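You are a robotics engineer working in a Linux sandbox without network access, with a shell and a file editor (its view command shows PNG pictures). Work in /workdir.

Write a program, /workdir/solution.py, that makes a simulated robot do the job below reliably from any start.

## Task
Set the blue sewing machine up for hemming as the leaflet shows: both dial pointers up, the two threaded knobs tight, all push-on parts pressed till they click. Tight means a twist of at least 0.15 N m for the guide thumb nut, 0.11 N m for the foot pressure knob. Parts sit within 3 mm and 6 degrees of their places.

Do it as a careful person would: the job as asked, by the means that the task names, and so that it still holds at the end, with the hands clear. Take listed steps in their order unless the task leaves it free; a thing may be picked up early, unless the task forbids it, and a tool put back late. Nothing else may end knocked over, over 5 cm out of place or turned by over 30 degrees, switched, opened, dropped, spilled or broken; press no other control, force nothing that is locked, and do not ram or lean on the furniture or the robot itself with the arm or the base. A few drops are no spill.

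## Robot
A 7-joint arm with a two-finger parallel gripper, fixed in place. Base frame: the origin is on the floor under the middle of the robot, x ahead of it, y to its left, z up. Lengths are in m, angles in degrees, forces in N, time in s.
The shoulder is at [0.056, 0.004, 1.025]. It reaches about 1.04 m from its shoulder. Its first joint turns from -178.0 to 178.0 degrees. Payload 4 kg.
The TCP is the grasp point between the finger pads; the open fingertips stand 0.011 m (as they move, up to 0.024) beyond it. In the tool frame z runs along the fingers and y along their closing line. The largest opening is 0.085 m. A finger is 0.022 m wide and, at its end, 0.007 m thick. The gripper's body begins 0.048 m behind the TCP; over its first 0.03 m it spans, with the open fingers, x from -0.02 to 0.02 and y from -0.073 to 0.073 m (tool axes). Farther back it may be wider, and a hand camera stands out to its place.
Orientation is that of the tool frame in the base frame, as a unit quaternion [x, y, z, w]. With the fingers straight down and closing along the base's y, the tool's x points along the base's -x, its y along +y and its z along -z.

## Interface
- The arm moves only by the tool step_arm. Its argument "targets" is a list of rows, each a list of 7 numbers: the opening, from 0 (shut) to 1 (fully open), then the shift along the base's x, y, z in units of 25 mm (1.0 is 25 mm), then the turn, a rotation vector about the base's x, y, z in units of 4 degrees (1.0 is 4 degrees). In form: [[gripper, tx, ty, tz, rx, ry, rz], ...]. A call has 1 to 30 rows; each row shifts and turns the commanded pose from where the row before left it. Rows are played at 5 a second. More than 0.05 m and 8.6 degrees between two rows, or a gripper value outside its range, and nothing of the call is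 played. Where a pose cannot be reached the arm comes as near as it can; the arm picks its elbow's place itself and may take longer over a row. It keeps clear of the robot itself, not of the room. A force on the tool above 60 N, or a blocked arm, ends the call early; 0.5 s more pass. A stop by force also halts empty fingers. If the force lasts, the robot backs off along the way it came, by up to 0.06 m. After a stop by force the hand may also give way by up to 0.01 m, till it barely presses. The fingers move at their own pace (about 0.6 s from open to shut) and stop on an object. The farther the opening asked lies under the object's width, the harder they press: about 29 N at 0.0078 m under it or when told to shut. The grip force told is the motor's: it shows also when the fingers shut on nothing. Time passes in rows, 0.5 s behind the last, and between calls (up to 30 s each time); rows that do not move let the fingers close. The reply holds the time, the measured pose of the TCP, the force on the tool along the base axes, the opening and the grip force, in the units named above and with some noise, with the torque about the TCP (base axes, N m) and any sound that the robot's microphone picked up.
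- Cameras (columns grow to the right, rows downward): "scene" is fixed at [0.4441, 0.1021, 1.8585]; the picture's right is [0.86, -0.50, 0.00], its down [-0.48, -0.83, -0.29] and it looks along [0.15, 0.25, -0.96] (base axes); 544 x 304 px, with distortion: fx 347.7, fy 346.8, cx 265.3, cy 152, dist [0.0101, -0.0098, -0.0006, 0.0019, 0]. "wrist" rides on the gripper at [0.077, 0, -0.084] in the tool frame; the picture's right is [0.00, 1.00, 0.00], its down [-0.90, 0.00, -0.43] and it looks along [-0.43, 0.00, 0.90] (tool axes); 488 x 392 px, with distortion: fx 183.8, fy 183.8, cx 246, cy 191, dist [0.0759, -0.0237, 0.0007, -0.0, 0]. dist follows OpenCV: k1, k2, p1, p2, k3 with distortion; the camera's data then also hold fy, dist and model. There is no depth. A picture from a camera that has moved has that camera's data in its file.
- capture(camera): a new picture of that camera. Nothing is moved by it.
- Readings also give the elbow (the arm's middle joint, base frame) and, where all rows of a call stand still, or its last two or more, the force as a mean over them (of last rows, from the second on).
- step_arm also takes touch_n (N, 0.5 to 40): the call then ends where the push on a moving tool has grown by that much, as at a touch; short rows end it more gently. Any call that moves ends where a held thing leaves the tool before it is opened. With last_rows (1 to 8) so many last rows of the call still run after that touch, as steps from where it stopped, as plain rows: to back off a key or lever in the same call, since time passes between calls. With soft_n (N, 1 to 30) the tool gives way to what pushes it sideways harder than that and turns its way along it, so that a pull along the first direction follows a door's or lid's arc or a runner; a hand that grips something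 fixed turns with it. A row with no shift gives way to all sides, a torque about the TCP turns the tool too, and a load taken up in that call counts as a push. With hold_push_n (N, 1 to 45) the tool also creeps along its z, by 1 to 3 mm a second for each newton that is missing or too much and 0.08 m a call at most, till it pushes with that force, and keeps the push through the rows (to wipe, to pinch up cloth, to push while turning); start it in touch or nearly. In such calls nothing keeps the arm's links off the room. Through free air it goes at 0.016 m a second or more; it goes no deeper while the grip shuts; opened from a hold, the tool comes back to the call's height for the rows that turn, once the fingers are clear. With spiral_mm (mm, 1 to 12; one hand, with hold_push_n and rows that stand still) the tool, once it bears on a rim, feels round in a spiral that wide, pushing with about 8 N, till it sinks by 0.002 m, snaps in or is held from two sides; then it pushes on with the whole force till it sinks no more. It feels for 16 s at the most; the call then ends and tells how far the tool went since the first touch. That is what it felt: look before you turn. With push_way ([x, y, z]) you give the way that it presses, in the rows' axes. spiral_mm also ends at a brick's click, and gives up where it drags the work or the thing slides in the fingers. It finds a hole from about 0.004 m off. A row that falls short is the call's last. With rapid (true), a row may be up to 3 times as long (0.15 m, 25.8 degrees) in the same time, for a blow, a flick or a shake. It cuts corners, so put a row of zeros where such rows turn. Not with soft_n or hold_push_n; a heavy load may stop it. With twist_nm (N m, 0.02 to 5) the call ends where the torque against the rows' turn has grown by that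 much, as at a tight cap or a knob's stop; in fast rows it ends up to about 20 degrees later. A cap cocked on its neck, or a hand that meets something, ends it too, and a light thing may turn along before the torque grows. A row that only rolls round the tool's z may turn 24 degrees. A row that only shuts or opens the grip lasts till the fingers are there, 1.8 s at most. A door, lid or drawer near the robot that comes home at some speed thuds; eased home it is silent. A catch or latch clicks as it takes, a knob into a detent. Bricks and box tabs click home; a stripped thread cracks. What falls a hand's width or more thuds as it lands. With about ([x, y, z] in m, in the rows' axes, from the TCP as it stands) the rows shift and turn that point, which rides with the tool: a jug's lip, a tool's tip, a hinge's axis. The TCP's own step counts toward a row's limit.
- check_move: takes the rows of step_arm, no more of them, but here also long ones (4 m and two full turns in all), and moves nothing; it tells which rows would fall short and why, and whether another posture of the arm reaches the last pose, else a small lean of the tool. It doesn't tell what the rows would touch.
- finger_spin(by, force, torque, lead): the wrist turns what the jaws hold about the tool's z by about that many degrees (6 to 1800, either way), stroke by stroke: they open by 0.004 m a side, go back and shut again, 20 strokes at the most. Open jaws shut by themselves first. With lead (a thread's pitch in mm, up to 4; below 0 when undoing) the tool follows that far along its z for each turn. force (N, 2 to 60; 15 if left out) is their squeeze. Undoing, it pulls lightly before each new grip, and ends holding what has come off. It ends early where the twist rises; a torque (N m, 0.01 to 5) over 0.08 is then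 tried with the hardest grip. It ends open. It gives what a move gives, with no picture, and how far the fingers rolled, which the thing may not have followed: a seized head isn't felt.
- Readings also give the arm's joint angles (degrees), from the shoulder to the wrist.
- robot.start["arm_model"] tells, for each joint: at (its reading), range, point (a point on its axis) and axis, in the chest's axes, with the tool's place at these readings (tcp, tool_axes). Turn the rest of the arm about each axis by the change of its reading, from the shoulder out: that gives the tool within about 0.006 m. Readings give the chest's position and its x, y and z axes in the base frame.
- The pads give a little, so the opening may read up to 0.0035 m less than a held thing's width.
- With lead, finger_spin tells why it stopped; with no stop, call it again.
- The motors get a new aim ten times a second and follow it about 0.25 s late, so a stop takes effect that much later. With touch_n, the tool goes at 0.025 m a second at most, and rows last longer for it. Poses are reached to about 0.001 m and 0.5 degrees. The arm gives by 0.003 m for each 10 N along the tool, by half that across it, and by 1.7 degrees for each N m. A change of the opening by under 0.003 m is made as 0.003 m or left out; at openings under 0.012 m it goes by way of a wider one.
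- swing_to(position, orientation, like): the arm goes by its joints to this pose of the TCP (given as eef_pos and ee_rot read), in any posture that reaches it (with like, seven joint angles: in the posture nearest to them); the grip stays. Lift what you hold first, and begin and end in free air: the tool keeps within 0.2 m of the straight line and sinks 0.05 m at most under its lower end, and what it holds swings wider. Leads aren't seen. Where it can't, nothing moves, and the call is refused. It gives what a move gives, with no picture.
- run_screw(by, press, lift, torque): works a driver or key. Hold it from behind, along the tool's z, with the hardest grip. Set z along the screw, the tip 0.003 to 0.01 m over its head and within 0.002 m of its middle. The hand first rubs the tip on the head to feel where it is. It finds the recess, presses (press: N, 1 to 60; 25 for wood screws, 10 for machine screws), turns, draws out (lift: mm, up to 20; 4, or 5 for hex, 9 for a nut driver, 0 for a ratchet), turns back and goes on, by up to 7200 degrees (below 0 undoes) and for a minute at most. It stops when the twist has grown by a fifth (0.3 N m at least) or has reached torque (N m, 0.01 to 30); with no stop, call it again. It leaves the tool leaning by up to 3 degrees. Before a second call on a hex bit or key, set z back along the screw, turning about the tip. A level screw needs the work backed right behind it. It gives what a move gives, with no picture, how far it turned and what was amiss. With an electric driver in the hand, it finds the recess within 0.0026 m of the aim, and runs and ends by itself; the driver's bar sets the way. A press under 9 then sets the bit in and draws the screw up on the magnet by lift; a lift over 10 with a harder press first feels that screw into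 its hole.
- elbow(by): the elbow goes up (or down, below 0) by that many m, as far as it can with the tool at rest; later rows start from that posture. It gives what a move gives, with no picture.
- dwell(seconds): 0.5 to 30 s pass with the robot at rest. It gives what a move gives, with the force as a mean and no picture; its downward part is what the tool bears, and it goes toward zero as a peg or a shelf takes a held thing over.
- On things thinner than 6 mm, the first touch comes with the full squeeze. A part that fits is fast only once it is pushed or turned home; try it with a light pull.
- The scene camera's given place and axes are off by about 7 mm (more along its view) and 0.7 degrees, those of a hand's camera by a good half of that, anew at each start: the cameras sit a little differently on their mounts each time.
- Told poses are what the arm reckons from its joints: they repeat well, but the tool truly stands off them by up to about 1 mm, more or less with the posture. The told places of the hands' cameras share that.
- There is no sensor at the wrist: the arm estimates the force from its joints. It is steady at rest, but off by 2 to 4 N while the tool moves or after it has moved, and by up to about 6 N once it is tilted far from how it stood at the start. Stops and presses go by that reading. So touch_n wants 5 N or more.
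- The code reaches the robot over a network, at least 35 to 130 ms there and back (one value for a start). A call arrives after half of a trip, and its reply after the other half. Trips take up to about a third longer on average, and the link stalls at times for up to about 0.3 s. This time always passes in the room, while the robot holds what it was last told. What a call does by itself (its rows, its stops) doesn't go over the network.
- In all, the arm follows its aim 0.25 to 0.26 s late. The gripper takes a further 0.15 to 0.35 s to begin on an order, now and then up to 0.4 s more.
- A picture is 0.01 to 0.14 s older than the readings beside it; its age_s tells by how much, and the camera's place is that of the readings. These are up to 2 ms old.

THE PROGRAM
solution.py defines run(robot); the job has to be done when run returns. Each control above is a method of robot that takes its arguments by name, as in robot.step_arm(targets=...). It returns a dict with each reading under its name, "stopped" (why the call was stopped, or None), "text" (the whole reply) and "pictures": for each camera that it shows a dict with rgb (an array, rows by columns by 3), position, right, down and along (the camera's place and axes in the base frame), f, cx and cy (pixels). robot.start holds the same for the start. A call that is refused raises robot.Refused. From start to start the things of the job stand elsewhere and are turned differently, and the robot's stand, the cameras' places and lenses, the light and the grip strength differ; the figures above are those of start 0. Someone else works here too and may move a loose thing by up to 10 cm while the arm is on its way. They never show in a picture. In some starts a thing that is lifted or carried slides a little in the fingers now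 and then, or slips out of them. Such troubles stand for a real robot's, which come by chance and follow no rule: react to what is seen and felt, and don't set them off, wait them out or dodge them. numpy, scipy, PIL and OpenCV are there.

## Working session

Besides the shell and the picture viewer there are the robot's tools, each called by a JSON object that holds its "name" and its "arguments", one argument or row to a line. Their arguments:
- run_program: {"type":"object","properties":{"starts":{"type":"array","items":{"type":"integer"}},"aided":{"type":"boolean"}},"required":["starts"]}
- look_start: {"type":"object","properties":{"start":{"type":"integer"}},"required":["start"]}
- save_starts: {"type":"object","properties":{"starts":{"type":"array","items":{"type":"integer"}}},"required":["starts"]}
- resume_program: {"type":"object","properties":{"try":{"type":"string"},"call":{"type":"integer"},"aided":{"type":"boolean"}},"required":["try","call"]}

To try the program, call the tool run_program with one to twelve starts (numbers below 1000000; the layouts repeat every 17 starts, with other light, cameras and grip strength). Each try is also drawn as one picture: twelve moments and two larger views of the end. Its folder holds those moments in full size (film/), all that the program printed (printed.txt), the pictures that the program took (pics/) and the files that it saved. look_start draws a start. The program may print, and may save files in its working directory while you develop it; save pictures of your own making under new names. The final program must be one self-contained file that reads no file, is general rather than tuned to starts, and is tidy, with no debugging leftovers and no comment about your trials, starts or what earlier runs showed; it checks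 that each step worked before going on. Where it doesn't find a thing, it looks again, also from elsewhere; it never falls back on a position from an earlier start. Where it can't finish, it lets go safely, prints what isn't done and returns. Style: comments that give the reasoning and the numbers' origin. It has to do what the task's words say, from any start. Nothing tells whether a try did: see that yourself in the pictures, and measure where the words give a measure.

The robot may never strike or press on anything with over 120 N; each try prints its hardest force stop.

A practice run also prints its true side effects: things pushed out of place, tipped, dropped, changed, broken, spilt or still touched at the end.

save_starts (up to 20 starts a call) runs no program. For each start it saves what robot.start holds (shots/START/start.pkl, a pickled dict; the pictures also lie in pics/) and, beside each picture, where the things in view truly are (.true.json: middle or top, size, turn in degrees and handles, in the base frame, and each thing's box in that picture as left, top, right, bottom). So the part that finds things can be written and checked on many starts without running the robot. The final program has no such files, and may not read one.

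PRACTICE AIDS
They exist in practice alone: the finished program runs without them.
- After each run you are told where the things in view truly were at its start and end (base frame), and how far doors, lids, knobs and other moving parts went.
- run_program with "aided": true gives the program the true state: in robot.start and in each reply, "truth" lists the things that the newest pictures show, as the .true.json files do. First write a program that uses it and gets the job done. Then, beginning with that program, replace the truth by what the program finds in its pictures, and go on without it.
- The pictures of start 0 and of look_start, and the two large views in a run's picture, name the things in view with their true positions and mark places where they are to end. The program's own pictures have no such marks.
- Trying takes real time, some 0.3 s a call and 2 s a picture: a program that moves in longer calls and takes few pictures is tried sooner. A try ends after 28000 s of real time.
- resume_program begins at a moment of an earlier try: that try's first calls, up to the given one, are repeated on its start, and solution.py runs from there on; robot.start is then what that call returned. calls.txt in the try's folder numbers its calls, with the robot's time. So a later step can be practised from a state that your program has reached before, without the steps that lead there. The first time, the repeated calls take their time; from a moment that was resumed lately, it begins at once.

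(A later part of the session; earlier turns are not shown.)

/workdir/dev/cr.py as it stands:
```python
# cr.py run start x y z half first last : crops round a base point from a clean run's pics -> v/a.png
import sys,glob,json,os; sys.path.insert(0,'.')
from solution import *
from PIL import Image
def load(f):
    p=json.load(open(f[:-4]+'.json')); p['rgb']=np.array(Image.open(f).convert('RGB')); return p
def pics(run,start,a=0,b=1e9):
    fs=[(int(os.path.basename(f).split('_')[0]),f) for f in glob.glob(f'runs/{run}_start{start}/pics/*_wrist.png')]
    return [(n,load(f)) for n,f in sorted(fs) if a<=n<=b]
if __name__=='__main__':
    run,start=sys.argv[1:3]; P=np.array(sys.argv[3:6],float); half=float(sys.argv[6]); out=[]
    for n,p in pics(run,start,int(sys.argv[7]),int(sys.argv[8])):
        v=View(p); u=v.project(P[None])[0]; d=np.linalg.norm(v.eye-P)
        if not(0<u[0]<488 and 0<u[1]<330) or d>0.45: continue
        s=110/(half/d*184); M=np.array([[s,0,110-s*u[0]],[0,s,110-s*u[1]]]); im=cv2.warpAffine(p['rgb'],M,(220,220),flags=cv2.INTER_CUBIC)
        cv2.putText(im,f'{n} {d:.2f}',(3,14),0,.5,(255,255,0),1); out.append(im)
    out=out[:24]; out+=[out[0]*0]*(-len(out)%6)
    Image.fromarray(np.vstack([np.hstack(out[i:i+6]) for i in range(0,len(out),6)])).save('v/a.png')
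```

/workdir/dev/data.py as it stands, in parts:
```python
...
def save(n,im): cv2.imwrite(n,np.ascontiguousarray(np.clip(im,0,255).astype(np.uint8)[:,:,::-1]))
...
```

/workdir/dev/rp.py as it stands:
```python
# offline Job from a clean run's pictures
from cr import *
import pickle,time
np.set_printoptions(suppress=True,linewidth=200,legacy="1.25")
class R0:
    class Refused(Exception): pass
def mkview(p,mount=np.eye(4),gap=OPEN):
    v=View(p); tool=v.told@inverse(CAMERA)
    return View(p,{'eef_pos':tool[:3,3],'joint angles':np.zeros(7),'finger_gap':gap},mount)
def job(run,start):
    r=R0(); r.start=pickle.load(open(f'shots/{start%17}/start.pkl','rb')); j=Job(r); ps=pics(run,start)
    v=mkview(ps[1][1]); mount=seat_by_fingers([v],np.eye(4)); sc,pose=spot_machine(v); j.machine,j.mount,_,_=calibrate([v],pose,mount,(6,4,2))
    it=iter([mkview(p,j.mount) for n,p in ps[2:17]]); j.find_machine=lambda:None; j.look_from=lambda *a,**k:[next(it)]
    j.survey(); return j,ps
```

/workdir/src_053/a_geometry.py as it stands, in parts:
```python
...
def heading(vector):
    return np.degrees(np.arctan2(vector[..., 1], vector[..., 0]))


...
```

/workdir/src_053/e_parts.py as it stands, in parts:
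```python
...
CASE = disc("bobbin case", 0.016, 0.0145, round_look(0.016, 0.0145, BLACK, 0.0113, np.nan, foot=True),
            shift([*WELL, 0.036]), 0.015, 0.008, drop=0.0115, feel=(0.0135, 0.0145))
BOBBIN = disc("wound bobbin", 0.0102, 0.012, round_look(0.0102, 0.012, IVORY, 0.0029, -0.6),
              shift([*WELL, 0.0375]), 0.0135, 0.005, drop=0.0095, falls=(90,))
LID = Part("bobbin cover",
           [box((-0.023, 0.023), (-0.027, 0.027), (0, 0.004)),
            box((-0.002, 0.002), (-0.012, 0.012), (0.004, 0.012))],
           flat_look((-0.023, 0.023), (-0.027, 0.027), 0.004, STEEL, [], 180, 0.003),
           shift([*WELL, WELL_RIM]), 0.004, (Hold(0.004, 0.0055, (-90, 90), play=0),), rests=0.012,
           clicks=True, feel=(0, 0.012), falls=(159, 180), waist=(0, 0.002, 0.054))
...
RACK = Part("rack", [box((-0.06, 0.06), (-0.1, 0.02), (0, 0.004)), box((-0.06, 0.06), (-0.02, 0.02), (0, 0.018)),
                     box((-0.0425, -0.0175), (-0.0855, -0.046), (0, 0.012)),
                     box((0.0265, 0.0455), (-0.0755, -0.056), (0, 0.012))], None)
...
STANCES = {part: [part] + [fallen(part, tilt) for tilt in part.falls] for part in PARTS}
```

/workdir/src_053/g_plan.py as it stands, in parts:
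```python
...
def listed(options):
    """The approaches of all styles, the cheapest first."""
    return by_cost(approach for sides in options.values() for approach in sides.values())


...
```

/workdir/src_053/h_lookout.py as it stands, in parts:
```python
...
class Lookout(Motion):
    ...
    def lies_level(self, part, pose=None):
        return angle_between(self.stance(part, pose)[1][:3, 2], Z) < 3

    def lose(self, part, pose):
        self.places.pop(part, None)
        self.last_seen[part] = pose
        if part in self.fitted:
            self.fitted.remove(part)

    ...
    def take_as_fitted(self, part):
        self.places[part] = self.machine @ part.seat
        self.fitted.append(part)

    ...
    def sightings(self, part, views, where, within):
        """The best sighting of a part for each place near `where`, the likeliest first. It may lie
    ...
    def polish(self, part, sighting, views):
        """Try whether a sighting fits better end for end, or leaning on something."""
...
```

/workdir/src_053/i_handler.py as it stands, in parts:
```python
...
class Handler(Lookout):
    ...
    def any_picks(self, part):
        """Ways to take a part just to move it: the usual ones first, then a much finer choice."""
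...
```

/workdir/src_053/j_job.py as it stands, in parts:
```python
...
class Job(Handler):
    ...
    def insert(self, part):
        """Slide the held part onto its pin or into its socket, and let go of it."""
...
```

{"name": "run_program", "arguments": {
  "starts": [1024,1025,1026,1027,1028,1029,1030,1031,1032,1033,1034,1035]
}}

```text
start 1024: the program ran to its end; ended at 1878 s after 1079 calls; force stops 0; side effects: none; picture: runs/053_start1024/film.png
truly, at the start (base frame, m): bobbin case middle [0.357, 0.036, 0.747], turned -74.0 degrees; wound bobbin middle [0.705, 0.085, 0.746], turned 3.0 degrees; hem guide middle [0.372, -0.049, 0.748], turned 32.0 degrees; top cover middle [0.37, -0.305, 0.746], turned -90.0 degrees; spool felt middle [0.618, -0.098, 0.754], turned -111.0 degrees; hemming thread spool middle [0.406, -0.552, 0.768], turned 69.0 degrees; bare steel bobbin middle [0.31, -0.557, 0.746], turned 123.0 degrees; bobbin cover middle [0.642, -0.036, 0.758], turned -111.0 degrees; guide thumb nut middle [0.537, 0.075, 0.745], turned 44.0 degrees; stitch dial middle [0.49, -0.549, 0.749], turned 83.0 degrees; length dial middle [0.57, -0.58, 0.749], turned 73.0 degrees; small handwheel middle [0.703, -0.485, 0.751], turned 142.0 degrees; foot pressure knob middle [0.431, -0.336, 0.749], turned -24.0 degrees; thread guide post middle [0.704, -0.055, 0.766], turned -111.0 degrees; tension wheel middle [0.383, -0.456, 0.747], turned 70.0 degrees; spool pin middle [0.68, -0.12, 0.791], turned -111.0 degrees
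truly, at the end (base frame, m): hem guide middle [0.504, -0.27, 0.803], turned -90.0 degrees; top cover middle [0.585, -0.341, 0.951], turned -90.0 degrees; spool felt middle [0.586, -0.365, 0.963], turned -4.0 degrees; hemming thread spool middle [0.586, -0.365, 0.993], turned -170.0 degrees; bare steel bobbin middle [0.585, -0.43, 0.964], turned -118.0 degrees; bobbin cover middle [0.506, -0.2, 0.797], turned -90.0 degrees; guide thumb nut middle [0.504, -0.272, 0.803], turned 122.0 degrees; stitch dial middle [0.531, -0.417, 0.906], turned -90.0 degrees; length dial middle [0.531, -0.417, 0.838], turned -90.0 degrees; small handwheel middle [0.582, -0.468, 0.906], turned -180.0 degrees; foot pressure knob middle [0.582, -0.199, 0.954], turned 66.0 degrees; thread guide post middle [0.585, -0.25, 0.966], turned -112.0 degrees; tension wheel middle [0.585, -0.297, 0.965], turned 86.0 degrees; spool cap middle [0.585, -0.364, 1.029], turned 131.0 degrees
small handwheel: it slipped out of the fingers
The machine is set up.

start 1025: the program ran to its end; ended at 1753 s after 997 calls; force stops 0; side effects: none; picture: runs/053_start1025/film.png
truly, at the start (base frame, m): wound bobbin middle [0.784, -0.088, 0.746], turned -81.0 degrees; hem guide middle [0.563, 0.046, 0.748], turned -35.0 degrees; top cover middle [0.386, -0.063, 0.746], turned -122.0 degrees; hemming thread spool middle [0.394, -0.602, 0.768], turned 170.0 degrees; bare steel bobbin middle [0.229, -0.232, 0.746], turned 50.0 degrees; bobbin cover middle [0.696, -0.105, 0.758], turned -154.0 degrees; stitch dial middle [0.575, -0.37, 0.749], turned 71.0 degrees; length dial middle [0.154, -0.316, 0.749], turned -87.0 degrees; small handwheel middle [0.237, -0.457, 0.751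], turned -140.0 degrees; foot pressure knob middle [0.498, -0.438, 0.749], turned 65.0 degrees; thread guide post middle [0.729, -0.161, 0.766], turned -154.0 degrees; tension wheel middle [0.257, -0.356, 0.747], turned 153.0 degrees; spool pin middle [0.666, -0.192, 0.791], turned -154.0 degrees; spool cap middle [0.303, -0.43, 0.747], turned 39.0 degrees
truly, at the end (base frame, m): hem guide middle [0.448, -0.194, 0.803], turned -135.0 degrees; top cover middle [0.456, -0.301, 0.951], turned -135.0 degrees; spool felt middle [0.438, -0.319, 0.963], turned -19.0 degrees; hemming thread spool middle [0.438, -0.319, 0.993], turned 170.0 degrees; bare steel bobbin middle [0.392, -0.365, 0.964], turned 169.0 degrees; bobbin cover middle [0.499, -0.146, 0.797], turned -135.0 degrees; guide thumb nut middle [0.447, -0.195, 0.803], turned -162.0 degrees; stitch dial middle [0.363, -0.317, 0.906], turned -135.0 degrees; length dial middle [0.363, -0.317, 0.838], turned -135.0 degrees; small handwheel middle [0.363, -0.389, 0.906], turned -45.0 degrees; foot pressure knob middle [0.554, -0.199, 0.954], turned 95.0 degrees; thread guide post middle [0.52, -0.237, 0.966], turned -154.0 degrees; tension wheel middle [0.486, -0.27, 0.965], turned 138.0 degrees; spool cap middle [0.438, -0.318, 1.029], turned -80.0 degrees; leaflet middle [0.773, -0.477, 1.043], turned -135.0 degrees
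guide thumb nut: the fingers met something above it
The machine is set up.

start 1026: the program ran to its end; ended at 1781 s after 1003 calls; force stops 0; side effects: none; picture: runs/053_start1026/film.png
truly, at the start (base frame, m): bobbin case middle [0.274, 0.448, 0.747], turned 118.0 degrees; wound bobbin middle [0.681, 0.261, 0.746], turned -21.0 degrees; hem guide middle [0.431, 0.646, 0.748], turned 38.0 degrees; top cover middle [0.31, 0.237, 0.746], turned 80.0 degrees; spool felt middle [0.495, 0.468, 0.754], turned -108.0 degrees; hemming thread spool middle [0.69, 0.042, 0.768], turned 95.0 degrees; bare steel bobbin middle [0.587, 0.006, 0.746], turned -147.0 degrees; bobbin cover middle [0.515, 0.531, 0.758], turned -108.0 degrees; guide thumb nut middle [0.639, 0.342, 0.745], turned 153.0 degrees; stitch dial middle [0.486, 0.014, 0.749], turned 146.0 degrees; length dial middle [0.352, 0.029, 0.749], turned -136.0 degrees; small handwheel middle [0.437, -0.071, 0.751], turned -43.0 degrees; foot pressure knob middle [0.339, -0.036, 0.749], turned 170.0 degrees; thread guide post middle [0.578, 0.516, 0.766], turned -108.0 degrees; tension wheel middle [0.389, 0.148, 0.747], turned 107.0 degrees; spool pin middle [0.557, 0.449, 0.791], turned -108.0 degrees
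truly, at the end (base frame, m): hem guide middle [0.454, 0.28, 0.803], turned -91.0 degrees; top cover middle [0.535, 0.21, 0.951], turned -90.0 degrees; hemming thread spool middle [0.536, 0.185, 0.993], turned -56.0 degrees; bare steel bobbin middle [0.535, 0.12, 0.964], turned 63.0 degrees; bobbin cover middle [0.456, 0.35, 0.797], turned -90.0 degrees; guide thumb nut middle [0.454, 0.278, 0.803], turned -22.0 degrees; stitch dial middle [0.481, 0.133, 0.906], turned -90.0 degrees; length dial middle [0.481, 0.133, 0.838], turned -90.0 degrees; small handwheel middle [0.532, 0.082, 0.906], turned -180.0 degrees; foot pressure knob middle [0.532, 0.351, 0.954], turned -70.0 degrees; thread guide post middle [0.535, 0.3, 0.966], turned -108.0 degrees; tension wheel middle [0.535, 0.253, 0.965], turned 16.0 degrees; spool cap middle [0.536, 0.185, 1.029], turned 49.0 degrees; leaflet middle [0.884, 0.31, 1.043], turned -90.0 degrees
The machine is set up.

start 1027: the program ran to its end; ended at 1850 s after 1033 calls; force stops 0; side effects: none; picture: runs/053_start1027/film.png
truly, at the start (base frame, m): bobbin case middle [0.484, 0.52, 0.747], turned 119.0 degrees; wound bobbin middle [0.162, 0.487, 0.746], turned 167.0 degrees; hem guide middle [0.203, 0.309, 0.748], turned 153.0 degrees; top cover middle [0.406, 0.183, 0.746], turned -45.0 degrees; spool felt middle [0.309, 0.464, 0.754], turned -38.0 degrees; hemming thread spool middle [0.71, 0.284, 0.768], turned 80.0 degrees; bare steel bobbin middle [0.493, 0.019, 0.746], turned -33.0 degrees; bobbin cover middle [0.257, 0.505, 0.758], turned -38.0 degrees; guide thumb nut middle [0.165, 0.565, 0.745], turned 51.0 degrees; stitch dial middle [0.63, 0.393, 0.749], turned 70.0 degrees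; length dial middle [0.673, 0.202, 0.749], turned 150.0 degrees; small handwheel middle [0.532, 0.075, 0.751], turned 38.0 degrees; foot pressure knob middle [0.61, 0.023, 0.749], turned -5.0 degrees; thread guide post middle [0.293, 0.559, 0.766], turned -38.0 degrees; tension wheel middle [0.608, 0.156, 0.747], turned 153.0 degrees; spool pin middle [0.348, 0.516, 0.791], turned -38.0 degrees
truly, at the end (base frame, m): hem guide middle [0.406, 0.306, 0.803], turned -45.0 degrees; top cover middle [0.513, 0.314, 0.951], turned -45.0 degrees; spool felt middle [0.531, 0.297, 0.963], turned 68.0 degrees; hemming thread spool middle [0.531, 0.297, 0.993], turned 79.0 degrees; bare steel bobbin middle [0.576, 0.251, 0.964], turned -33.0 degrees; bobbin cover middle [0.358, 0.358, 0.797], turned 135.0 degrees; guide thumb nut middle [0.407, 0.305, 0.803], turned 61.0 degrees; stitch dial middle [0.529, 0.222, 0.906], turned -45.0 degrees; length dial middle [0.529, 0.222, 0.838], turned -45.0 degrees; small handwheel middle [0.601, 0.222, 0.906], turned -135.0 degrees; foot pressure knob middle [0.411, 0.412, 0.954], turned -5.0 degrees; thread guide post middle [0.449, 0.378, 0.966], turned -37.0 degrees; tension wheel middle [0.482, 0.345, 0.965], turned 49.0 degrees; spool cap middle [0.531, 0.297, 1.029], turned -160.0 degrees
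guide thumb nut: the fingers did not get hold of it
The machine is set up.

start 1028: the program ran to its end; ended at 2237 s after 1263 calls; force stops 0; side effects: none; picture: runs/053_start1028/film.png
truly, at the start (base frame, m): bobbin case middle [0.381, -0.681, 0.747], turned 180.0 degrees; wound bobbin middle [0.462, -0.387, 0.746], turned 131.0 degrees; hem guide middle [0.63, -0.437, 0.748], turned 10.0 degrees; top cover middle [0.245, -0.32, 0.746], turned -180.0 degrees; spool felt middle [0.465, -0.472, 0.754], turned -174.0 degrees; hemming thread spool middle [-0.017, -0.566, 0.768], turned -101.0 degrees; bare steel bobbin middle [0.037, -0.281, 0.746], turned -10.0 degrees; bobbin cover middle [0.53, -0.465, 0.758], turned -174.0 degrees; guide thumb nut middle [0.472, -0.24, 0.745], turned -114.0 degrees; stitch dial middle [0.066, -0.469, 0.749], turned -95.0 degrees; length dial middle [0.095, -0.657, 0.749], turned 30.0 degrees; small handwheel middle [-0.01, -0.49, 0.751], turned -103.0 degrees; foot pressure knob middle [0.038, -0.374, 0.749], turned -53.0 degrees; thread guide post middle [0.542, -0.529, 0.766], turned -174.0 degrees; tension wheel middle [0.26, -0.379, 0.747], turned -38.0 degrees; spool pin middle [0.473, -0.537, 0.791], turned -174.0 degrees
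truly, at the end (base frame, m): hem guide middle [0.28, -0.454, 0.803], turned -180.0 degrees; top cover middle [0.209, -0.535, 0.951], turned -180.0 degrees; spool felt middle [0.185, -0.535, 0.963], turned -52.0 degrees; hemming thread spool middle [0.185, -0.536, 0.993], turned 139.0 degrees; bare steel bobbin middle [0.12, -0.535, 0.964], turned 79.0 degrees; bobbin cover middle [0.35, -0.456, 0.797], turned 180.0 degrees; guide thumb nut middle [0.278, -0.454, 0.803], turned -57.0 degrees; stitch dial middle [0.133, -0.481, 0.906], turned -180.0 degrees; length dial middle [0.133, -0.481, 0.838], turned 180.0 degrees; small handwheel middle [0.082, -0.532, 0.906], turned 90.0 degrees; foot pressure knob middle [0.351, -0.532, 0.954], turned 67.0 degrees; thread guide post middle [0.3, -0.535, 0.966], turned -173.0 degrees; tension wheel middle [0.253, -0.535, 0.965], turned -113.0 degrees; spool cap middle [0.185, -0.536, 1.029], turned 93.0 degrees
hem guide: it slipped out of the fingers
hem guide: it slipped out of the fingers
spool felt: it slipped out of the fingers
spool felt: it slipped out of the fingers
The machine is set up.

start 1029: the program ran to its end; ended at 2422 s after 1121 calls; force stops 0; side effects: none; picture: runs/053_start1029/film.png
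truly, at the start (base frame, m): bobbin case middle [0.741, 0.134, 0.747], turned 91.0 degrees; wound bobbin middle [0.467, 0.485, 0.746], turned -142.0 degrees; hem guide middle [0.396, 0.387, 0.748], turned -65.0 degrees; top cover middle [0.426, 0.208, 0.746], turned -94.0 degrees; spool felt middle [0.547, 0.424, 0.754], turned -96.0 degrees; hemming thread spool middle [0.412, 0.045, 0.768], turned 12.0 degrees; bare steel bobbin middle [0.669, -0.02, 0.746], turned 42.0 degrees; bobbin cover middle [0.554, 0.49, 0.758], turned -96.0 degrees; guide thumb nut middle [0.35, 0.486, 0.745], turned 101.0 degrees; stitch dial middle [0.333, 0.224, 0.749], turned -5.0 degrees; length dial middle [0.398, -0.049, 0.749], turned 168.0 degrees; small handwheel middle [0.592, -0.029, 0.751], turned 11.0 degrees; foot pressure knob middle [0.336, -0.022, 0.749], turned 171.0 degrees; tension wheel middle [0.465, -0.111, 0.747], turned -144.0 degrees; spool pin middle [0.612, 0.418, 0.791], turned -96.0 degrees
truly, at the end (base frame, m): bobbin case middle [0.506, 0.3, 0.783], turned -68.0 degrees; hem guide middle [0.396, 0.387, 0.748], turned -65.0 degrees; top cover middle [0.426, 0.208, 0.746], turned -94.0 degrees; spool felt middle [0.425, 0.553, 0.742], turned -30.0 degrees; hemming thread spool middle [0.412, 0.045, 0.768], turned 12.0 degrees; bare steel bobbin middle [0.669, -0.02, 0.746], turned 42.0 degrees; bobbin cover middle [0.52, 0.484, 0.753], turned -87.0 degrees; guide thumb nut middle [0.35, 0.486, 0.745], turned 101.0 degrees; stitch dial middle [0.333, 0.224, 0.749], turned -5.0 degrees; length dial middle [0.398, -0.049, 0.749], turned 168.0 degrees; small handwheel middle [0.592, -0.029, 0.751], turned 11.0 degrees; foot pressure knob middle [0.336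, -0.022, 0.749], turned 171.0 degrees; thread guide post middle [0.624, 0.487, 0.766], turned -97.0 degrees; tension wheel middle [0.465, -0.111, 0.747], turned -144.0 degrees
bobbin case: the fingers did not get hold of it
bobbin case: it slipped out of the fingers
bobbin cover: it slipped out of the fingers
bobbin cover: the fingers did not get hold of it
bobbin cover: the fingers did not get hold of it
bobbin cover: the hand cannot get at it
bobbin cover: the hand cannot get at it
bobbin cover: the hand cannot get at it
bobbin cover: the hand cannot get at it
bobbin cover: it slipped out of the fingers
Not done: bobbin cover, hem guide, guide thumb nut, length dial, stitch dial, small handwheel, top cover, foot pressure knob, thread guide post, tension wheel, bare steel bobbin, spool pin, spool felt, hemming thread spool, spool cap

start 1030: the program ran to its end; ended at 1823 s after 1012 calls; force stops 0; side effects: none; picture: runs/053_start1030/film.png
truly, at the start (base frame, m): bobbin case middle [0.088, 0.564, 0.747], turned 23.0 degrees; wound bobbin middle [0.23, 0.834, 0.746], turned -99.0 degrees; hem guide middle [0.058, 0.742, 0.748], turned -74.0 degrees; top cover middle [0.264, 0.419, 0.746], turned -27.0 degrees; spool felt middle [0.199, 0.603, 0.754], turned -28.0 degrees; hemming thread spool middle [0.508, 0.606, 0.768], turned 4.0 degrees; bare steel bobbin middle [0.593, 0.442, 0.746], turned 121.0 degrees; bobbin cover middle [0.141, 0.634, 0.758], turned -28.0 degrees; guide thumb nut middle [0.125, 0.515, 0.745], turned -48.0 degrees; stitch dial middle [0.527, 0.388, 0.751], turned 138.0 degrees; length dial middle [0.44, 0.209, 0.749], turned -92.0 degrees; small handwheel middle [0.629, 0.378, 0.751], turned -67.0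 degrees; foot pressure knob middle [0.424, 0.321, 0.749], turned -126.0 degrees; thread guide post middle [0.167, 0.694, 0.766], turned -28.0 degrees; tension wheel middle [0.601, 0.543, 0.747], turned -64.0 degrees; spool pin middle [0.229, 0.661, 0.791], turned -28.0 degrees
truly, at the end (base frame, m): hem guide middle [0.335, 0.518, 0.803], turned -45.0 degrees; top cover middle [0.443, 0.526, 0.951], turned -45.0 degrees; spool felt middle [0.459, 0.509, 0.963], turned 17.0 degrees; hemming thread spool middle [0.46, 0.509, 0.993], turned -103.0 degrees; bare steel bobbin middle [0.506, 0.463, 0.964], turned -29.0 degrees; bobbin cover middle [0.287, 0.57, 0.797], turned -45.0 degrees; guide thumb nut middle [0.337, 0.518, 0.803], turned 10.0 degrees; stitch dial middle [0.458, 0.434, 0.906], turned -45.0 degrees; length dial middle [0.458, 0.434, 0.838], turned -45.0 degrees; small handwheel middle [0.53, 0.434, 0.906], turned -135.0 degrees; foot pressure knob middle [0.34, 0.624, 0.954], turned 84.0 degrees; thread guide post middle [0.378, 0.59, 0.966], turned -148.0 degrees; tension wheel middle [0.412, 0.557, 0.965], turned -139.0 degrees; spool cap middle [0.46, 0.509, 1.029], turned -166.0 degrees
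The machine is set up.

start 1031: the program ran to its end; ended at 1770 s after 974 calls; force stops 0; side effects: none; picture: runs/053_start1031/film.png
truly, at the start (base frame, m): bobbin case middle [0.502, 0.185, 0.747], turned 24.0 degrees; wound bobbin middle [0.542, 0.479, 0.746], turned -17.0 degrees; hem guide middle [0.239, 0.44, 0.748], turned 74.0 degrees; top cover middle [0.448, 0.119, 0.746], turned -41.0 degrees; spool felt middle [0.419, 0.448, 0.754], turned -46.0 degrees; hemming thread spool middle [0.708, 0.406, 0.768], turned 116.0 degrees; bare steel bobbin middle [0.803, 0.08, 0.746], turned -129.0 degrees; bobbin cover middle [0.373, 0.496, 0.758], turned -46.0 degrees; guide thumb nut middle [0.152, 0.362, 0.745], turned -32.0 degrees; stitch dial middle [0.698, -0.006, 0.749], turned -147.0 degrees; length dial middle [0.647, -0.067, 0.749], turned -76.0 degrees; small handwheel middle [0.676, 0.102, 0.751], turned -47.0 degrees; foot pressure knob middle [0.568, 0.104, 0.749], turned 47.0 degrees; thread guide post middle [0.416, 0.544, 0.766], turned -46.0 degrees; tension wheel middle [0.56, 0.008, 0.747], turned 48.0 degrees; spool pin middle [0.465, 0.494, 0.791], turned -46.0 degrees
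truly, at the end (base frame, m): hem guide middle [0.512, 0.271, 0.803], turned -45.0 degrees; top cover middle [0.62, 0.278, 0.951], turned -45.0 degrees; spool felt middle [0.637, 0.262, 0.963], turned 45.0 degrees; hemming thread spool middle [0.636, 0.262, 0.993], turned 100.0 degrees; bare steel bobbin middle [0.683, 0.216, 0.964], turned -145.0 degrees; bobbin cover middle [0.464, 0.322, 0.797], turned -45.0 degrees; guide thumb nut middle [0.513, 0.27, 0.803], turned 61.0 degrees; stitch dial middle [0.635, 0.186, 0.906], turned -45.0 degrees; length dial middle [0.635, 0.186, 0.838], turned -45.0 degrees; small handwheel middle [0.707, 0.187, 0.906], turned -135.0 degrees; foot pressure knob middle [0.517, 0.377, 0.954], turned 108.0 degrees; thread guide post middle [0.555, 0.343, 0.966], turned -46.0 degrees; tension wheel middle [0.588, 0.31, 0.965], turned 63.0 degrees; spool cap middle [0.637, 0.261, 1.029], turned 42.0 degrees
The machine is set up.

start 1032: the program ran to its end; ended at 1886 s after 1031 calls; force stops 0; side effects: none; picture: runs/053_start1032/film.png
truly, at the start (base frame, m): bobbin case middle [0.512, 0.524, 0.747], turned -163.0 degrees; wound bobbin middle [0.386, 0.307, 0.746], turned 92.0 degrees; hem guide middle [0.349, 0.405, 0.748], turned 92.0 degrees; top cover middle [0.348, 0.115, 0.746], turned -99.0 degrees; spool felt middle [0.574, 0.354, 0.754], turned -91.0 degrees; hemming thread spool middle [0.639, 0.176, 0.768], turned 81.0 degrees; bare steel bobbin middle [0.434, -0.144, 0.746], turned -4.0 degrees; bobbin cover middle [0.576, 0.42, 0.758], turned -91.0 degrees; guide thumb nut middle [0.468, 0.342, 0.745], turned 85.0 degrees; stitch dial middle [0.717, -0.101, 0.749], turned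 57.0 degrees; length dial middle [0.346, -0.157, 0.749], turned 55.0 degrees; small handwheel middle [0.53, -0.081, 0.751], turned -56.0 degrees; foot pressure knob middle [0.338, 0.263, 0.749], turned -175.0 degrees; thread guide post middle [0.641, 0.424, 0.766], turned -91.0 degrees; tension wheel middle [0.408, -0.071, 0.747], turned 113.0 degrees; spool pin middle [0.639, 0.354, 0.791], turned -91.0 degrees
truly, at the end (base frame, m): hem guide middle [0.453, 0.179, 0.803], turned -90.0 degrees; top cover middle [0.535, 0.11, 0.951], turned -90.0 degrees; spool felt middle [0.535, 0.085, 0.963], turned 30.0 degrees; hemming thread spool middle [0.535, 0.085, 0.993], turned 142.0 degrees; bare steel bobbin middle [0.535, 0.02, 0.964], turned -5.0 degrees; bobbin cover middle [0.456, 0.25, 0.797], turned -90.0 degrees; guide thumb nut middle [0.454, 0.178, 0.803], turned 123.0 degrees; small handwheel middle [0.532, -0.018, 0.906], turned -180.0 degrees; foot pressure knob middle [0.532, 0.251, 0.954], turned -10.0 degrees; thread guide post middle [0.535, 0.2, 0.966], turned -91.0 degrees; tension wheel middle [0.535, 0.153, 0.965], turned 7.0 degrees; spool cap middle [0.535, 0.085, 1.029], turned 64.0 degrees
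bobbin case: the fingers did not get hold of it
The machine is set up.

start 1033: the program ran to its end; ended at 2329 s after 1357 calls; force stops 0; side effects: none; picture: runs/053_start1033/film.png
truly, at the start (base frame, m): bobbin case middle [0.395, 0.575, 0.747], turned 60.0 degrees; wound bobbin middle [0.436, 0.152, 0.746], turned 113.0 degrees; hem guide middle [0.213, 0.35, 0.748], turned 88.0 degrees; top cover middle [0.42, 0.078, 0.746], turned -48.0 degrees; spool felt middle [0.408, 0.331, 0.754], turned -45.0 degrees; hemming thread spool middle [0.609, -0.088, 0.768], turned -65.0 degrees; bare steel bobbin middle [0.647, -0.162, 0.746], turned 175.0 degrees; bobbin cover middle [0.362, 0.378, 0.758], turned -45.0 degrees; guide thumb nut middle [0.585, 0.485, 0.745], turned 74.0 degrees; stitch dial middle [0.669, -0.056, 0.749], turned -118.0 degrees; length dial middle [0.713, 0.013, 0.749], turned -155.0 degrees; small handwheel middle [0.774, 0.21, 0.751], turned -15.0 degrees; foot pressure knob middle [0.632, 0.358, 0.749], turned -21.0 degrees; thread guide post middle [0.405, 0.427, 0.766], turned -45.0 degrees; tension wheel middle [0.557, 0.035, 0.747], turned -15.0 degrees; spool pin middle [0.454, 0.378, 0.791], turned -45.0 degrees
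truly, at the end (base frame, m): hem guide middle [0.512, 0.2, 0.803], turned -44.0 degrees; top cover middle [0.619, 0.209, 0.951], turned -45.0 degrees; spool felt middle [0.28, 0.462, 0.742], turned -30.0 degrees; hemming thread spool middle [0.609, -0.088, 0.768], turned -65.0 degrees; bare steel bobbin middle [0.647, -0.162, 0.746], turned 175.0 degrees; bobbin cover middle [0.464, 0.252, 0.797], turned 135.0 degrees; guide thumb nut middle [0.513, 0.199, 0.803], turned 88.0 degrees; stitch dial middle [0.635, 0.116, 0.906], turned -45.0 degrees; length dial middle [0.635, 0.116, 0.838], turned -45.0 degrees; small handwheel middle [0.707, 0.116, 0.906], turned -135.0 degrees; thread guide post middle [0.405, 0.427, 0.766], turned -45.0 degrees; tension wheel middle [0.557, 0.035, 0.747], turned -15.0 degrees; spool pin middle [0.454, 0.378, 0.791], turned -45.0 degrees; spool cap middle [0.779, 0.103, 0.747], turned 48.0 degrees
wound bobbin: the fingers did not get hold of it
guide thumb nut: it slipped out of the fingers
foot pressure knob: it slipped out of the fingers
foot pressure knob: the fingers did not get hold of it
foot pressure knob: the hand cannot get at it
foot pressure knob: the hand cannot get at it
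foot pressure knob: the hand cannot get at it
foot pressure knob: the fingers did not get hold of it
foot pressure knob: the hand cannot get at it
foot pressure knob: the fingers did not get hold of it
Not done: foot pressure knob, thread guide post, tension wheel, bare steel bobbin, spool pin, spool felt, hemming thread spool, spool cap

start 1034: the program ran to its end; ended at 1977 s after 1094 calls; force stops 0; side effects: none; picture: runs/053_start1034/film.png
truly, at the start (base frame, m): bobbin case middle [0.321, -0.377, 0.747], turned -8.0 degrees; wound bobbin middle [0.31, -0.306, 0.746], turned 146.0 degrees; hem guide middle [0.26, -0.179, 0.748], turned -2.0 degrees; top cover middle [0.249, -0.342, 0.746], turned -88.0 degrees; spool felt middle [0.336, -0.072, 0.754], turned -92.0 degrees; hemming thread spool middle [0.585, -0.551, 0.768], turned 54.0 degrees; bare steel bobbin middle [0.288, -0.617, 0.746], turned -103.0 degrees; bobbin cover middle [0.338, -0.006, 0.758], turned -92.0 degrees; guide thumb nut middle [0.338, -0.179, 0.745], turned -174.0 degrees; stitch dial middle [0.643, -0.328, 0.749], turned 85.0 degrees; length dial middle [0.37, -0.488, 0.749], turned 112.0 degrees; small handwheel middle [0.282, -0.546, 0.751], turned -86.0 degrees; foot pressure knob middle [0.576, -0.439, 0.749], turned -135.0 degrees; thread guide post middle [0.403, -0.003, 0.766], turned -92.0 degrees; tension wheel middle [0.5, -0.5, 0.747], turned -165.0 degrees; spool pin middle [0.401, -0.073, 0.791], turned -92.0 degrees
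truly, at the end (base frame, m): hem guide middle [0.404, -0.27, 0.803], turned -90.0 degrees; top cover middle [0.485, -0.341, 0.951], turned -90.0 degrees; spool felt middle [0.486, -0.365, 0.963], turned 73.0 degrees; hemming thread spool middle [0.485, -0.366, 0.993], turned -6.0 degrees; bare steel bobbin middle [0.485, -0.43, 0.964], turned -164.0 degrees; bobbin cover middle [0.406, -0.2, 0.797], turned 90.0 degrees; guide thumb nut middle [0.404, -0.272, 0.803], turned 150.0 degrees; stitch dial middle [0.431, -0.417, 0.906], turned -90.0 degrees; length dial middle [0.431, -0.417, 0.838], turned -90.0 degrees; small handwheel middle [0.482, -0.468, 0.906], turned 0.0 degrees; foot pressure knob middle [0.482, -0.199, 0.954], turned 89.0 degrees; thread guide post middle [0.485, -0.25, 0.966], turned 118.0 degrees; tension wheel middle [0.485, -0.297, 0.965], turned 60.0 degrees; spool cap middle [0.485, -0.365, 1.029], turned -18.0 degrees
bobbin case: the fingers did not get hold of it
guide thumb nut: the pads did not keep hold of it
The machine is set up.

start 1035: the program ran to its end; ended at 1953 s after 1114 calls; force stops 0; side effects: none; picture: runs/053_start1035/film.png
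truly, at the start (base frame, m): bobbin case middle [0.442, 0.425, 0.747], turned 28.0 degrees; wound bobbin middle [0.654, 0.067, 0.746], turned -117.0 degrees; hem guide middle [0.37, 0.276, 0.748], turned -149.0 degrees; top cover middle [0.339, 0.054, 0.746], turned -79.0 degrees; spool felt middle [0.5, 0.258, 0.754], turned -87.0 degrees; hemming thread spool middle [0.662, -0.096, 0.768], turned -177.0 degrees; bare steel bobbin middle [0.46, -0.278, 0.746], turned 109.0 degrees; bobbin cover middle [0.497, 0.323, 0.758], turned -87.0 degrees; guide thumb nut middle [0.361, -0.182, 0.745], turned 24.0 degrees; stitch dial middle [0.729, -0.112, 0.749], turned 156.0 degrees; length dial middle [0.429, -0.193, 0.749], turned 1.0 degrees; small handwheel middle [0.516, -0.216, 0.751], turned -102.0 degrees; foot pressure knob middle [0.31, -0.252, 0.749], turned 82.0 degrees; thread guide post middle [0.562, 0.331, 0.766], turned -87.0 degrees; tension wheel middle [0.361, -0.129, 0.747], turned -49.0 degrees; spool pin middle [0.565, 0.261, 0.791], turned -87.0 degrees
truly, at the end (base frame, m): hem guide middle [0.453, 0.08, 0.803], turned -90.0 degrees; top cover middle [0.535, 0.01, 0.951], turned -90.0 degrees; hemming thread spool middle [0.536, -0.014, 0.993], turned -176.0 degrees; bare steel bobbin middle [0.535, -0.079, 0.964], turned 109.0 degrees; bobbin cover middle [0.456, 0.15, 0.797], turned 90.0 degrees; guide thumb nut middle [0.454, 0.078, 0.803], turned -85.0 degrees; stitch dial middle [0.481, -0.067, 0.906], turned -90.0 degrees; length dial middle [0.481, -0.067, 0.838], turned -90.0 degrees; small handwheel middle [0.532, -0.118, 0.906], turned -180.0 degrees; foot pressure knob middle [0.532, 0.151, 0.954], turned 81.0 degrees; thread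 guide post middle [0.535, 0.1, 0.966], turned -87.0 degrees; tension wheel middle [0.535, 0.053, 0.965], turned -138.0 degrees; spool cap middle [0.536, -0.015, 1.029], turned -82.0 degrees
wound bobbin: the fingers did not get hold of it
The machine is set up.
```

```bash
cd /workdir; export OMP_NUM_THREADS=1; python3 - <<'E'
import glob,os,json,numpy as np
from PIL import Image,ImageDraw
for st,lo in ((1029,0),(1033,0)):
    fs=sorted(glob.glob(f'runs/053_start{st}/pics/*_wrist.png'),key=lambda f:int(os.path.basename(f).split('_')[0]))
    print(st,len(fs),[(int(os.path.basename(f).split('_')[0]),)+tuple(np.round(json.load(open(f[:-4]+'.json'))['position'],2).tolist()) for f in fs[17:]])
E
python3 dev/cr.py 053 1029 0.53 0.485 0.752 0.07 400 2000; cp v/a.png v/b.png
```

```text
1029 92 [(136, 0.74, 0.13, 0.94), (152, 0.7, 0.08, 1.13), (158, 0.7, 0.26, 1.13), (165, 0.54, 0.19, 1.13), (173, 0.7, -0.11, 1.01), (180, 0.68, 0.13, 0.94), (207, 0.46, 0.28, 1.09), (219, 0.39, 0.32, 1.01), (225, 0.52, 0.31, 1.01), (233, 0.54, 0.19, 1.13), (242, 0.3, 0.31, 0.86), (268, 0.39, 0.33, 0.89), (276, 0.41, 0.58, 0.87), (304, 0.4, 0.33, 0.89), (311, 0.44, 0.5, 0.88), (328, 0.58, 0.56, 1.01), (334, 0.38, 0.54, 1.01), (340, 0.52, 0.31, 1.01), (346, 0.38, 0.32, 1.01), (353, 0.47, 0.53, 0.91), (358, 0.55, 0.53, 0.92), (363, 0.55, 0.43, 0.91), (368, 0.47, 0.43, 0.91), (377, 0.47, 0.55, 0.91), (392, 0.58, 0.56, 1.01), (396, 0.38, 0.54, 1.01), (402, 0.52, 0.31, 1.01), (408, 0.39, 0.32, 1.01), (413, 0.48, 0.53, 0.92), (418, 0.56, 0.53, 0.92), (421, 0.56, 0.43, 0.92), (424, 0.48, 0.43, 0.92), (436, 0.45, 0.36, 0.86), (455, 0.58, 0.56, 1.01), (460, 0.38, 0.54, 1.01), (465, 0.52, 0.31, 1.01), (475, 0.71, 0.46, 1.01), (479, 0.48, 0.54, 0.92), (483, 0.56, 0.54, 0.92), (489, 0.56, 0.44, 0.92), (494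, 0.48, 0.44, 0.92), (506, 0.47, 0.42, 0.91), (524, 0.38, 0.63, 0.89), (545, 0.36, 0.57, 0.92), (564, 0.34, 0.53, 0.89), (579, 0.36, 0.57, 0.92), (597, 0.34, 0.55, 0.89), (621, 0.46, 0.54, 0.93), (648, 0.37, 0.59, 0.92), (665, 0.34, 0.55, 0.89), (682, 0.34, 0.58, 0.89), (702, 0.32, 0.53, 0.87), (719, 0.34, 0.58, 0.89), (743, 0.45, 0.53, 0.93), (765, 0.36, 0.52, 0.9), (784, 0.36, 0.57, 0.92), (803, 0.34, 0.56, 0.89), (820, 0.35, 0.55, 0.9), (840, 0.35, 0.55, 0.9), (857, 0.34, 0.53, 0.89), (878, 0.39, 0.57, 0.93), (905, 0.5, 0.53, 0.9), (925, 0.32, 0.55, 0.87), (945, 0.35, 0.57, 0.9), (964, 0.32, 0.53, 0.86), (982, 0.36, 0.57, 0.92), (1008, 0.45, 0.54, 0.93), (1031, 0.36, 0.59, 0.9), (1050, 0.36, 0.55, 0.92), (1076, 0.45, 0.53, 0.93), (1099, 0.34, 0.53, 0.89), (1116, 0.34, 0.55, 0.89), (1134, 0.32, 0.53, 0.87), (1150, 0.35, 0.6, 0.89), (1175, 0.46, 0.54, 0.93)]
1033 135 [(122, 0.29, 0.64, 0.85), (158, 0.47, 0.14, 0.89), (165, 0.41, 0.05, 0.87), (178, 0.45, 0.21, 1.09), (188, 0.37, 0.18, 1.01), (195, 0.47, 0.27, 1.01), (205, 0.57, 0.2, 1.13), (216, 0.44, 0.03, 0.87), (245, 0.41, 0.16, 0.89), (256, 0.44, 0.46, 0.88), (285, 0.32, 0.31, 0.87), (312, 0.47, 0.1, 0.9), (328, 0.48, 0.46, 0.87), (342, 0.5, 0.51, 1.01), (349, 0.64, 0.36, 1.13), (355, 0.34, 0.49, 1.01), (361, 0.47, 0.27, 1.01), (375, 0.42, 0.49, 0.87), (614, 0.71, 0.04, 0.93), (631, 0.51, 0.01, 0.81), (648, 0.7, -0.04, 0.93), (666, 0.5, 0.02, 0.92), (685, 0.83, 0.21, 0.92), (718, 0.71, -0.03, 0.93), (746, 0.49, 0.0, 0.9), (776, 0.65, 0.18, 1.06), (788, 0.58, 0.41, 0.91), (805, 0.64, 0.37, 1.13), (815, 0.47, 0.27, 1.01), (822, 0.57, 0.2, 1.13), (831, 0.45, 0.21, 1.09), (841, 0.43, 0.28, 0.98), (847, 0.49, 0.34, 1.02), (851, 0.56, 0.27, 1.02), (856, 0.5, 0.21, 0.98), (866, 0.46, 0.15, 0.88), (880, 0.47, 0.27, 1.01), (887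, 0.45, 0.21, 1.09), (897, 0.57, 0.2, 1.13), (903, 0.64, 0.37, 1.13), (910, 0.43, 0.28, 0.98), (914, 0.49, 0.34, 1.02), (919, 0.56, 0.27, 1.02), (925, 0.5, 0.21, 0.97), (936, 0.47, 0.27, 1.01), (941, 0.45, 0.21, 1.09), (949, 0.57, 0.2, 1.13), (953, 0.64, 0.37, 1.13), (960, 0.56, 0.16, 1.13), (965, 0.62, 0.22, 1.13), (968, 0.69, 0.15, 1.13), (973, 0.63, 0.09, 1.13), (979, 0.43, 0.28, 0.98), (985, 0.49, 0.34, 1.01), (991, 0.56, 0.27, 1.02), (997, 0.5, 0.21, 0.98), (1007, 0.47, 0.27, 1.01), (1014, 0.45, 0.21, 1.09), (1023, 0.57, 0.2, 1.13), (1029, 0.37, 0.18, 1.01), (1034, 0.47, 0.19, 0.98), (1039, 0.52, 0.25, 1.02), (1045, 0.6, 0.18, 1.1), (1050, 0.54, 0.12, 0.98), (1055, 0.57, 0.2, 1.13), (1064, 0.45, 0.21, 1.09), (1075, 0.59, 0.1, 1.01), (1087, 0.47, 0.27, 1.01), (1096, 0.42, 0.29, 0.98), (1102, 0.48, 0.34, 1.01), (1107, 0.55, 0.27, 1.01), (1113, 0.5, 0.22, 0.98), (1117, 0.43, 0.22, 0.98), (1120, 0.49, 0.28, 1.02), (1123, 0.56, 0.21, 1.02), (1128, 0.5, 0.15, 0.97), (1132, 0.42, 0.27, 0.98), (1137, 0.48, 0.32, 1.02), (1140, 0.55, 0.25, 1.02), (1145, 0.49, 0.2, 0.98), (1150, 0.51, 0.03, 1.01), (1156, 0.37, 0.18, 1.01), (1164, 0.64, 0.37, 1.13), (1171, 0.76, 0.24, 1.13), (1177, 0.76, 0.01, 1.01), (1182, 0.65, -0.13, 1.01), (1189, 0.5, 0.51, 1.01), (1194, 0.21, 0.34, 1.01), (1198, 0.34, 0.49, 1.01), (1206, 0.9, 0.1, 1.01), (1214, 0.14, 0.55, 1.01), (1221, 0.42, 0.29, 0.98), (1228, 0.48, 0.35, 1.02), (1232, 0.55, 0.27, 1.02), (1238, 0.5, 0.22, 0.98), (1248, 0.5, 0.19, 0.97), (1266, 0.47, 0.27, 1.01), (1273, 0.45, 0.21, 1.09), (1283, 0.57, 0.2, 1.13), (1289, 0.64, 0.36, 1.13), (1296, 0.44, 0.27, 0.98), (1302, 0.5, 0.33, 1.02), (1307, 0.57, 0.26, 1.02), (1312, 0.51, 0.2, 0.98), (1317, 0.42, 0.29, 0.98), (1322, 0.48, 0.35, 1.01), (1329, 0.55, 0.28, 1.02), (1335, 0.49, 0.22, 0.98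), (1346, 0.32, 0.35, 0.9), (1368, 0.47, 0.27, 1.01), (1375, 0.45, 0.21, 1.09), (1382, 0.57, 0.2, 1.13), (1386, 0.64, 0.36, 1.13), (1393, 0.45, 0.27, 0.98), (1399, 0.5, 0.33, 1.02), (1404, 0.57, 0.25, 1.02), (1409, 0.52, 0.2, 0.98), (1418, 0.51, 0.2, 0.96)]
```

View /workdir/v/b.png

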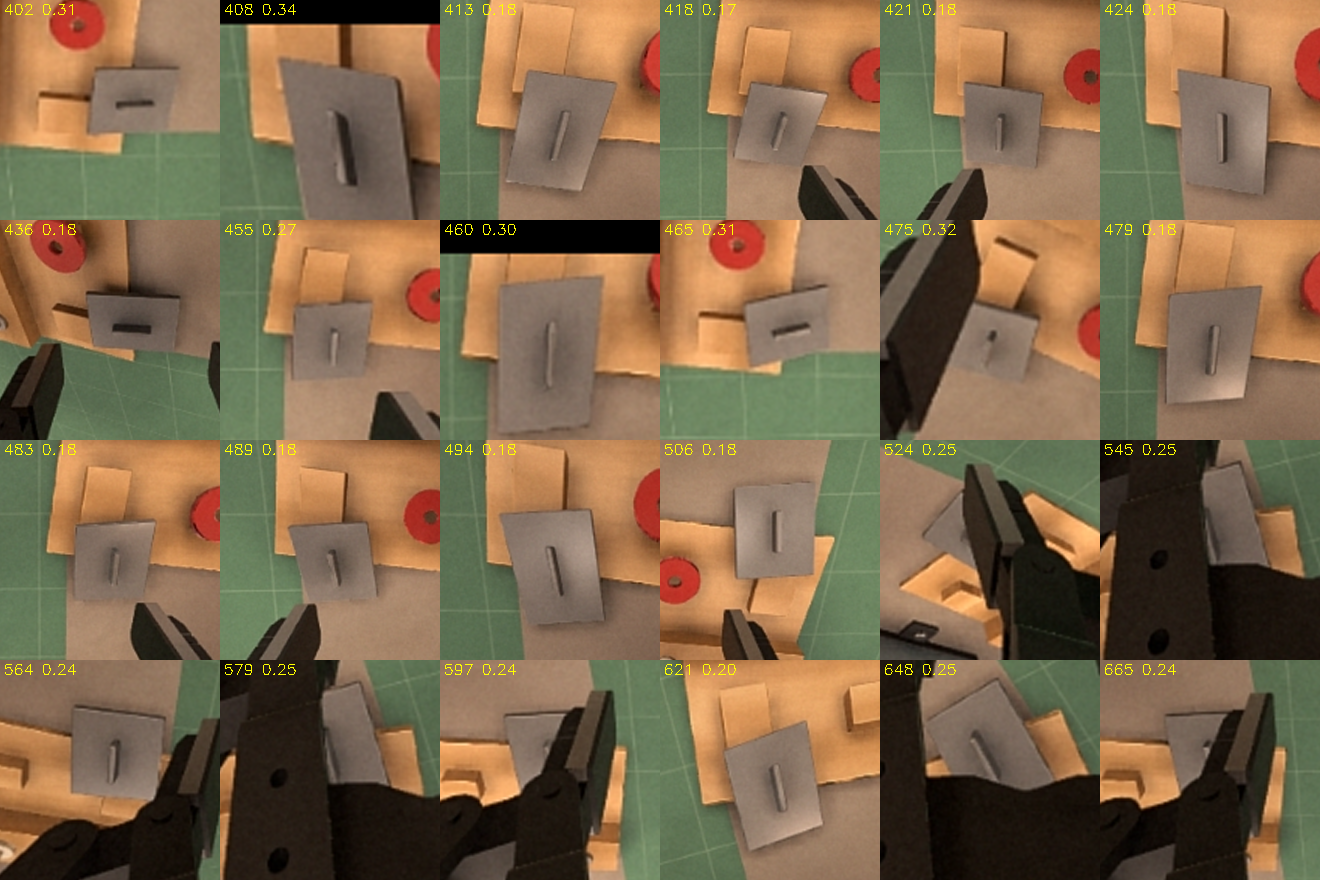

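View /workdir/runs/053_start1033/film.png

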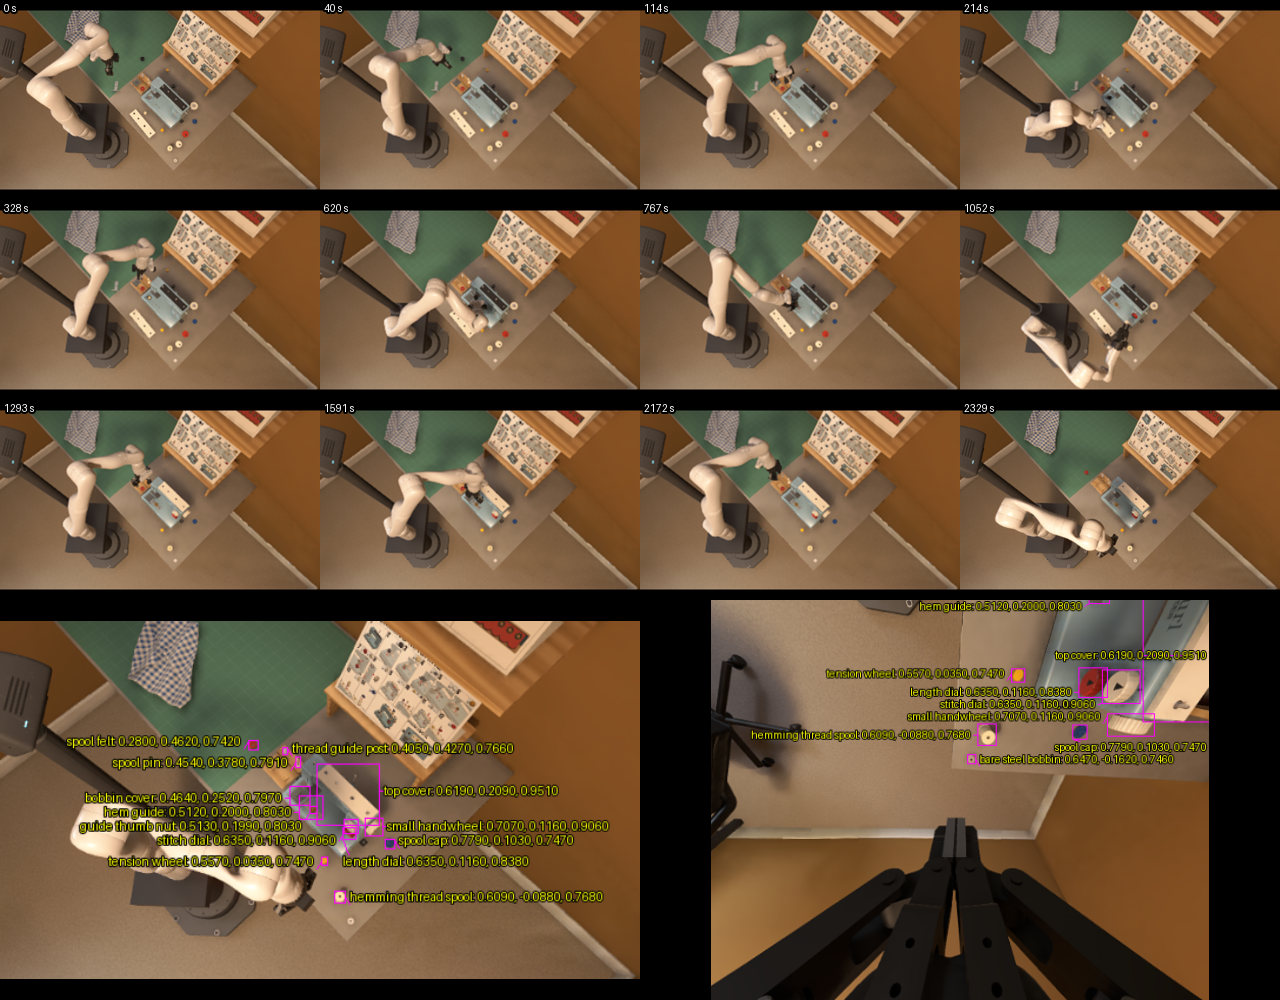

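```bash
cd /workdir && export OMP_NUM_THREADS=1 OPENBLAS_NUM_THREADS=1; cat > /tmp/lid.py <<'E'
import sys; sys.path.insert(0,'dev'); sys.path.insert(0,'.')
from rp import *
import os
j,ps=job('053',1029)
for p in (CASE,BOBBIN): j.take_as_fitted(p)
j.lose(LID,j.places[LID]); d=dict(ps)
print('rack',j.places[RACK][:3,3],heading(j.places[RACK][:3,0]))
res={}
for grp in ((353,358,363,368),(413,418,421,424),(479,483,489,494)):
    views=[mkview(d[n],j.mount) for n in grp]
    ss=j.sightings(LID,views,np.array([0.52,0.484,0.753]),0.02)
    for s in ss[:1]:
        p=j.polish(LID,s,views)
        for t in (s,p):
            P=t.pose@t.part.inner
            print(grp[0],round(t.score,2),STANCES[LID].index(t.part),P[:3,3].round(4),P[:3,2].round(2),round(heading(P[:3,0])))
        res[grp[0]]=p.pose@p.part.inner
pickle.dump((j.machine,j.mount,j.table,{p.name:v for p,v in j.places.items()},res),open('/tmp/s1029.pkl','wb'))
for k,P in res.items():
    j.places[LID]=P
    print(k,'picks',len(listed(j.any_picks(LID))), 'level',j.lies_level(LID))
E
(timeout 200 python3 /tmp/lid.py > /tmp/lid.out 2>&1 &) ; python3 - <<'E'
from PIL import Image,ImageDraw
ns=[788,805,815,822,831,841,847,851,856,866,910,1248]
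W=Image.new('RGB',(488*4,392*3))
for i,n in enumerate(ns):
    im=Image.open(f'runs/053_start1033/pics/{n}_wrist.png').convert('RGB'); ImageDraw.Draw(im).text((4,4),str(n),fill=(255,255,0)); W.paste(im,(488*(i%4),392*(i//4)))
W.save('v/a.png')
E
```

```text
(no output)
```

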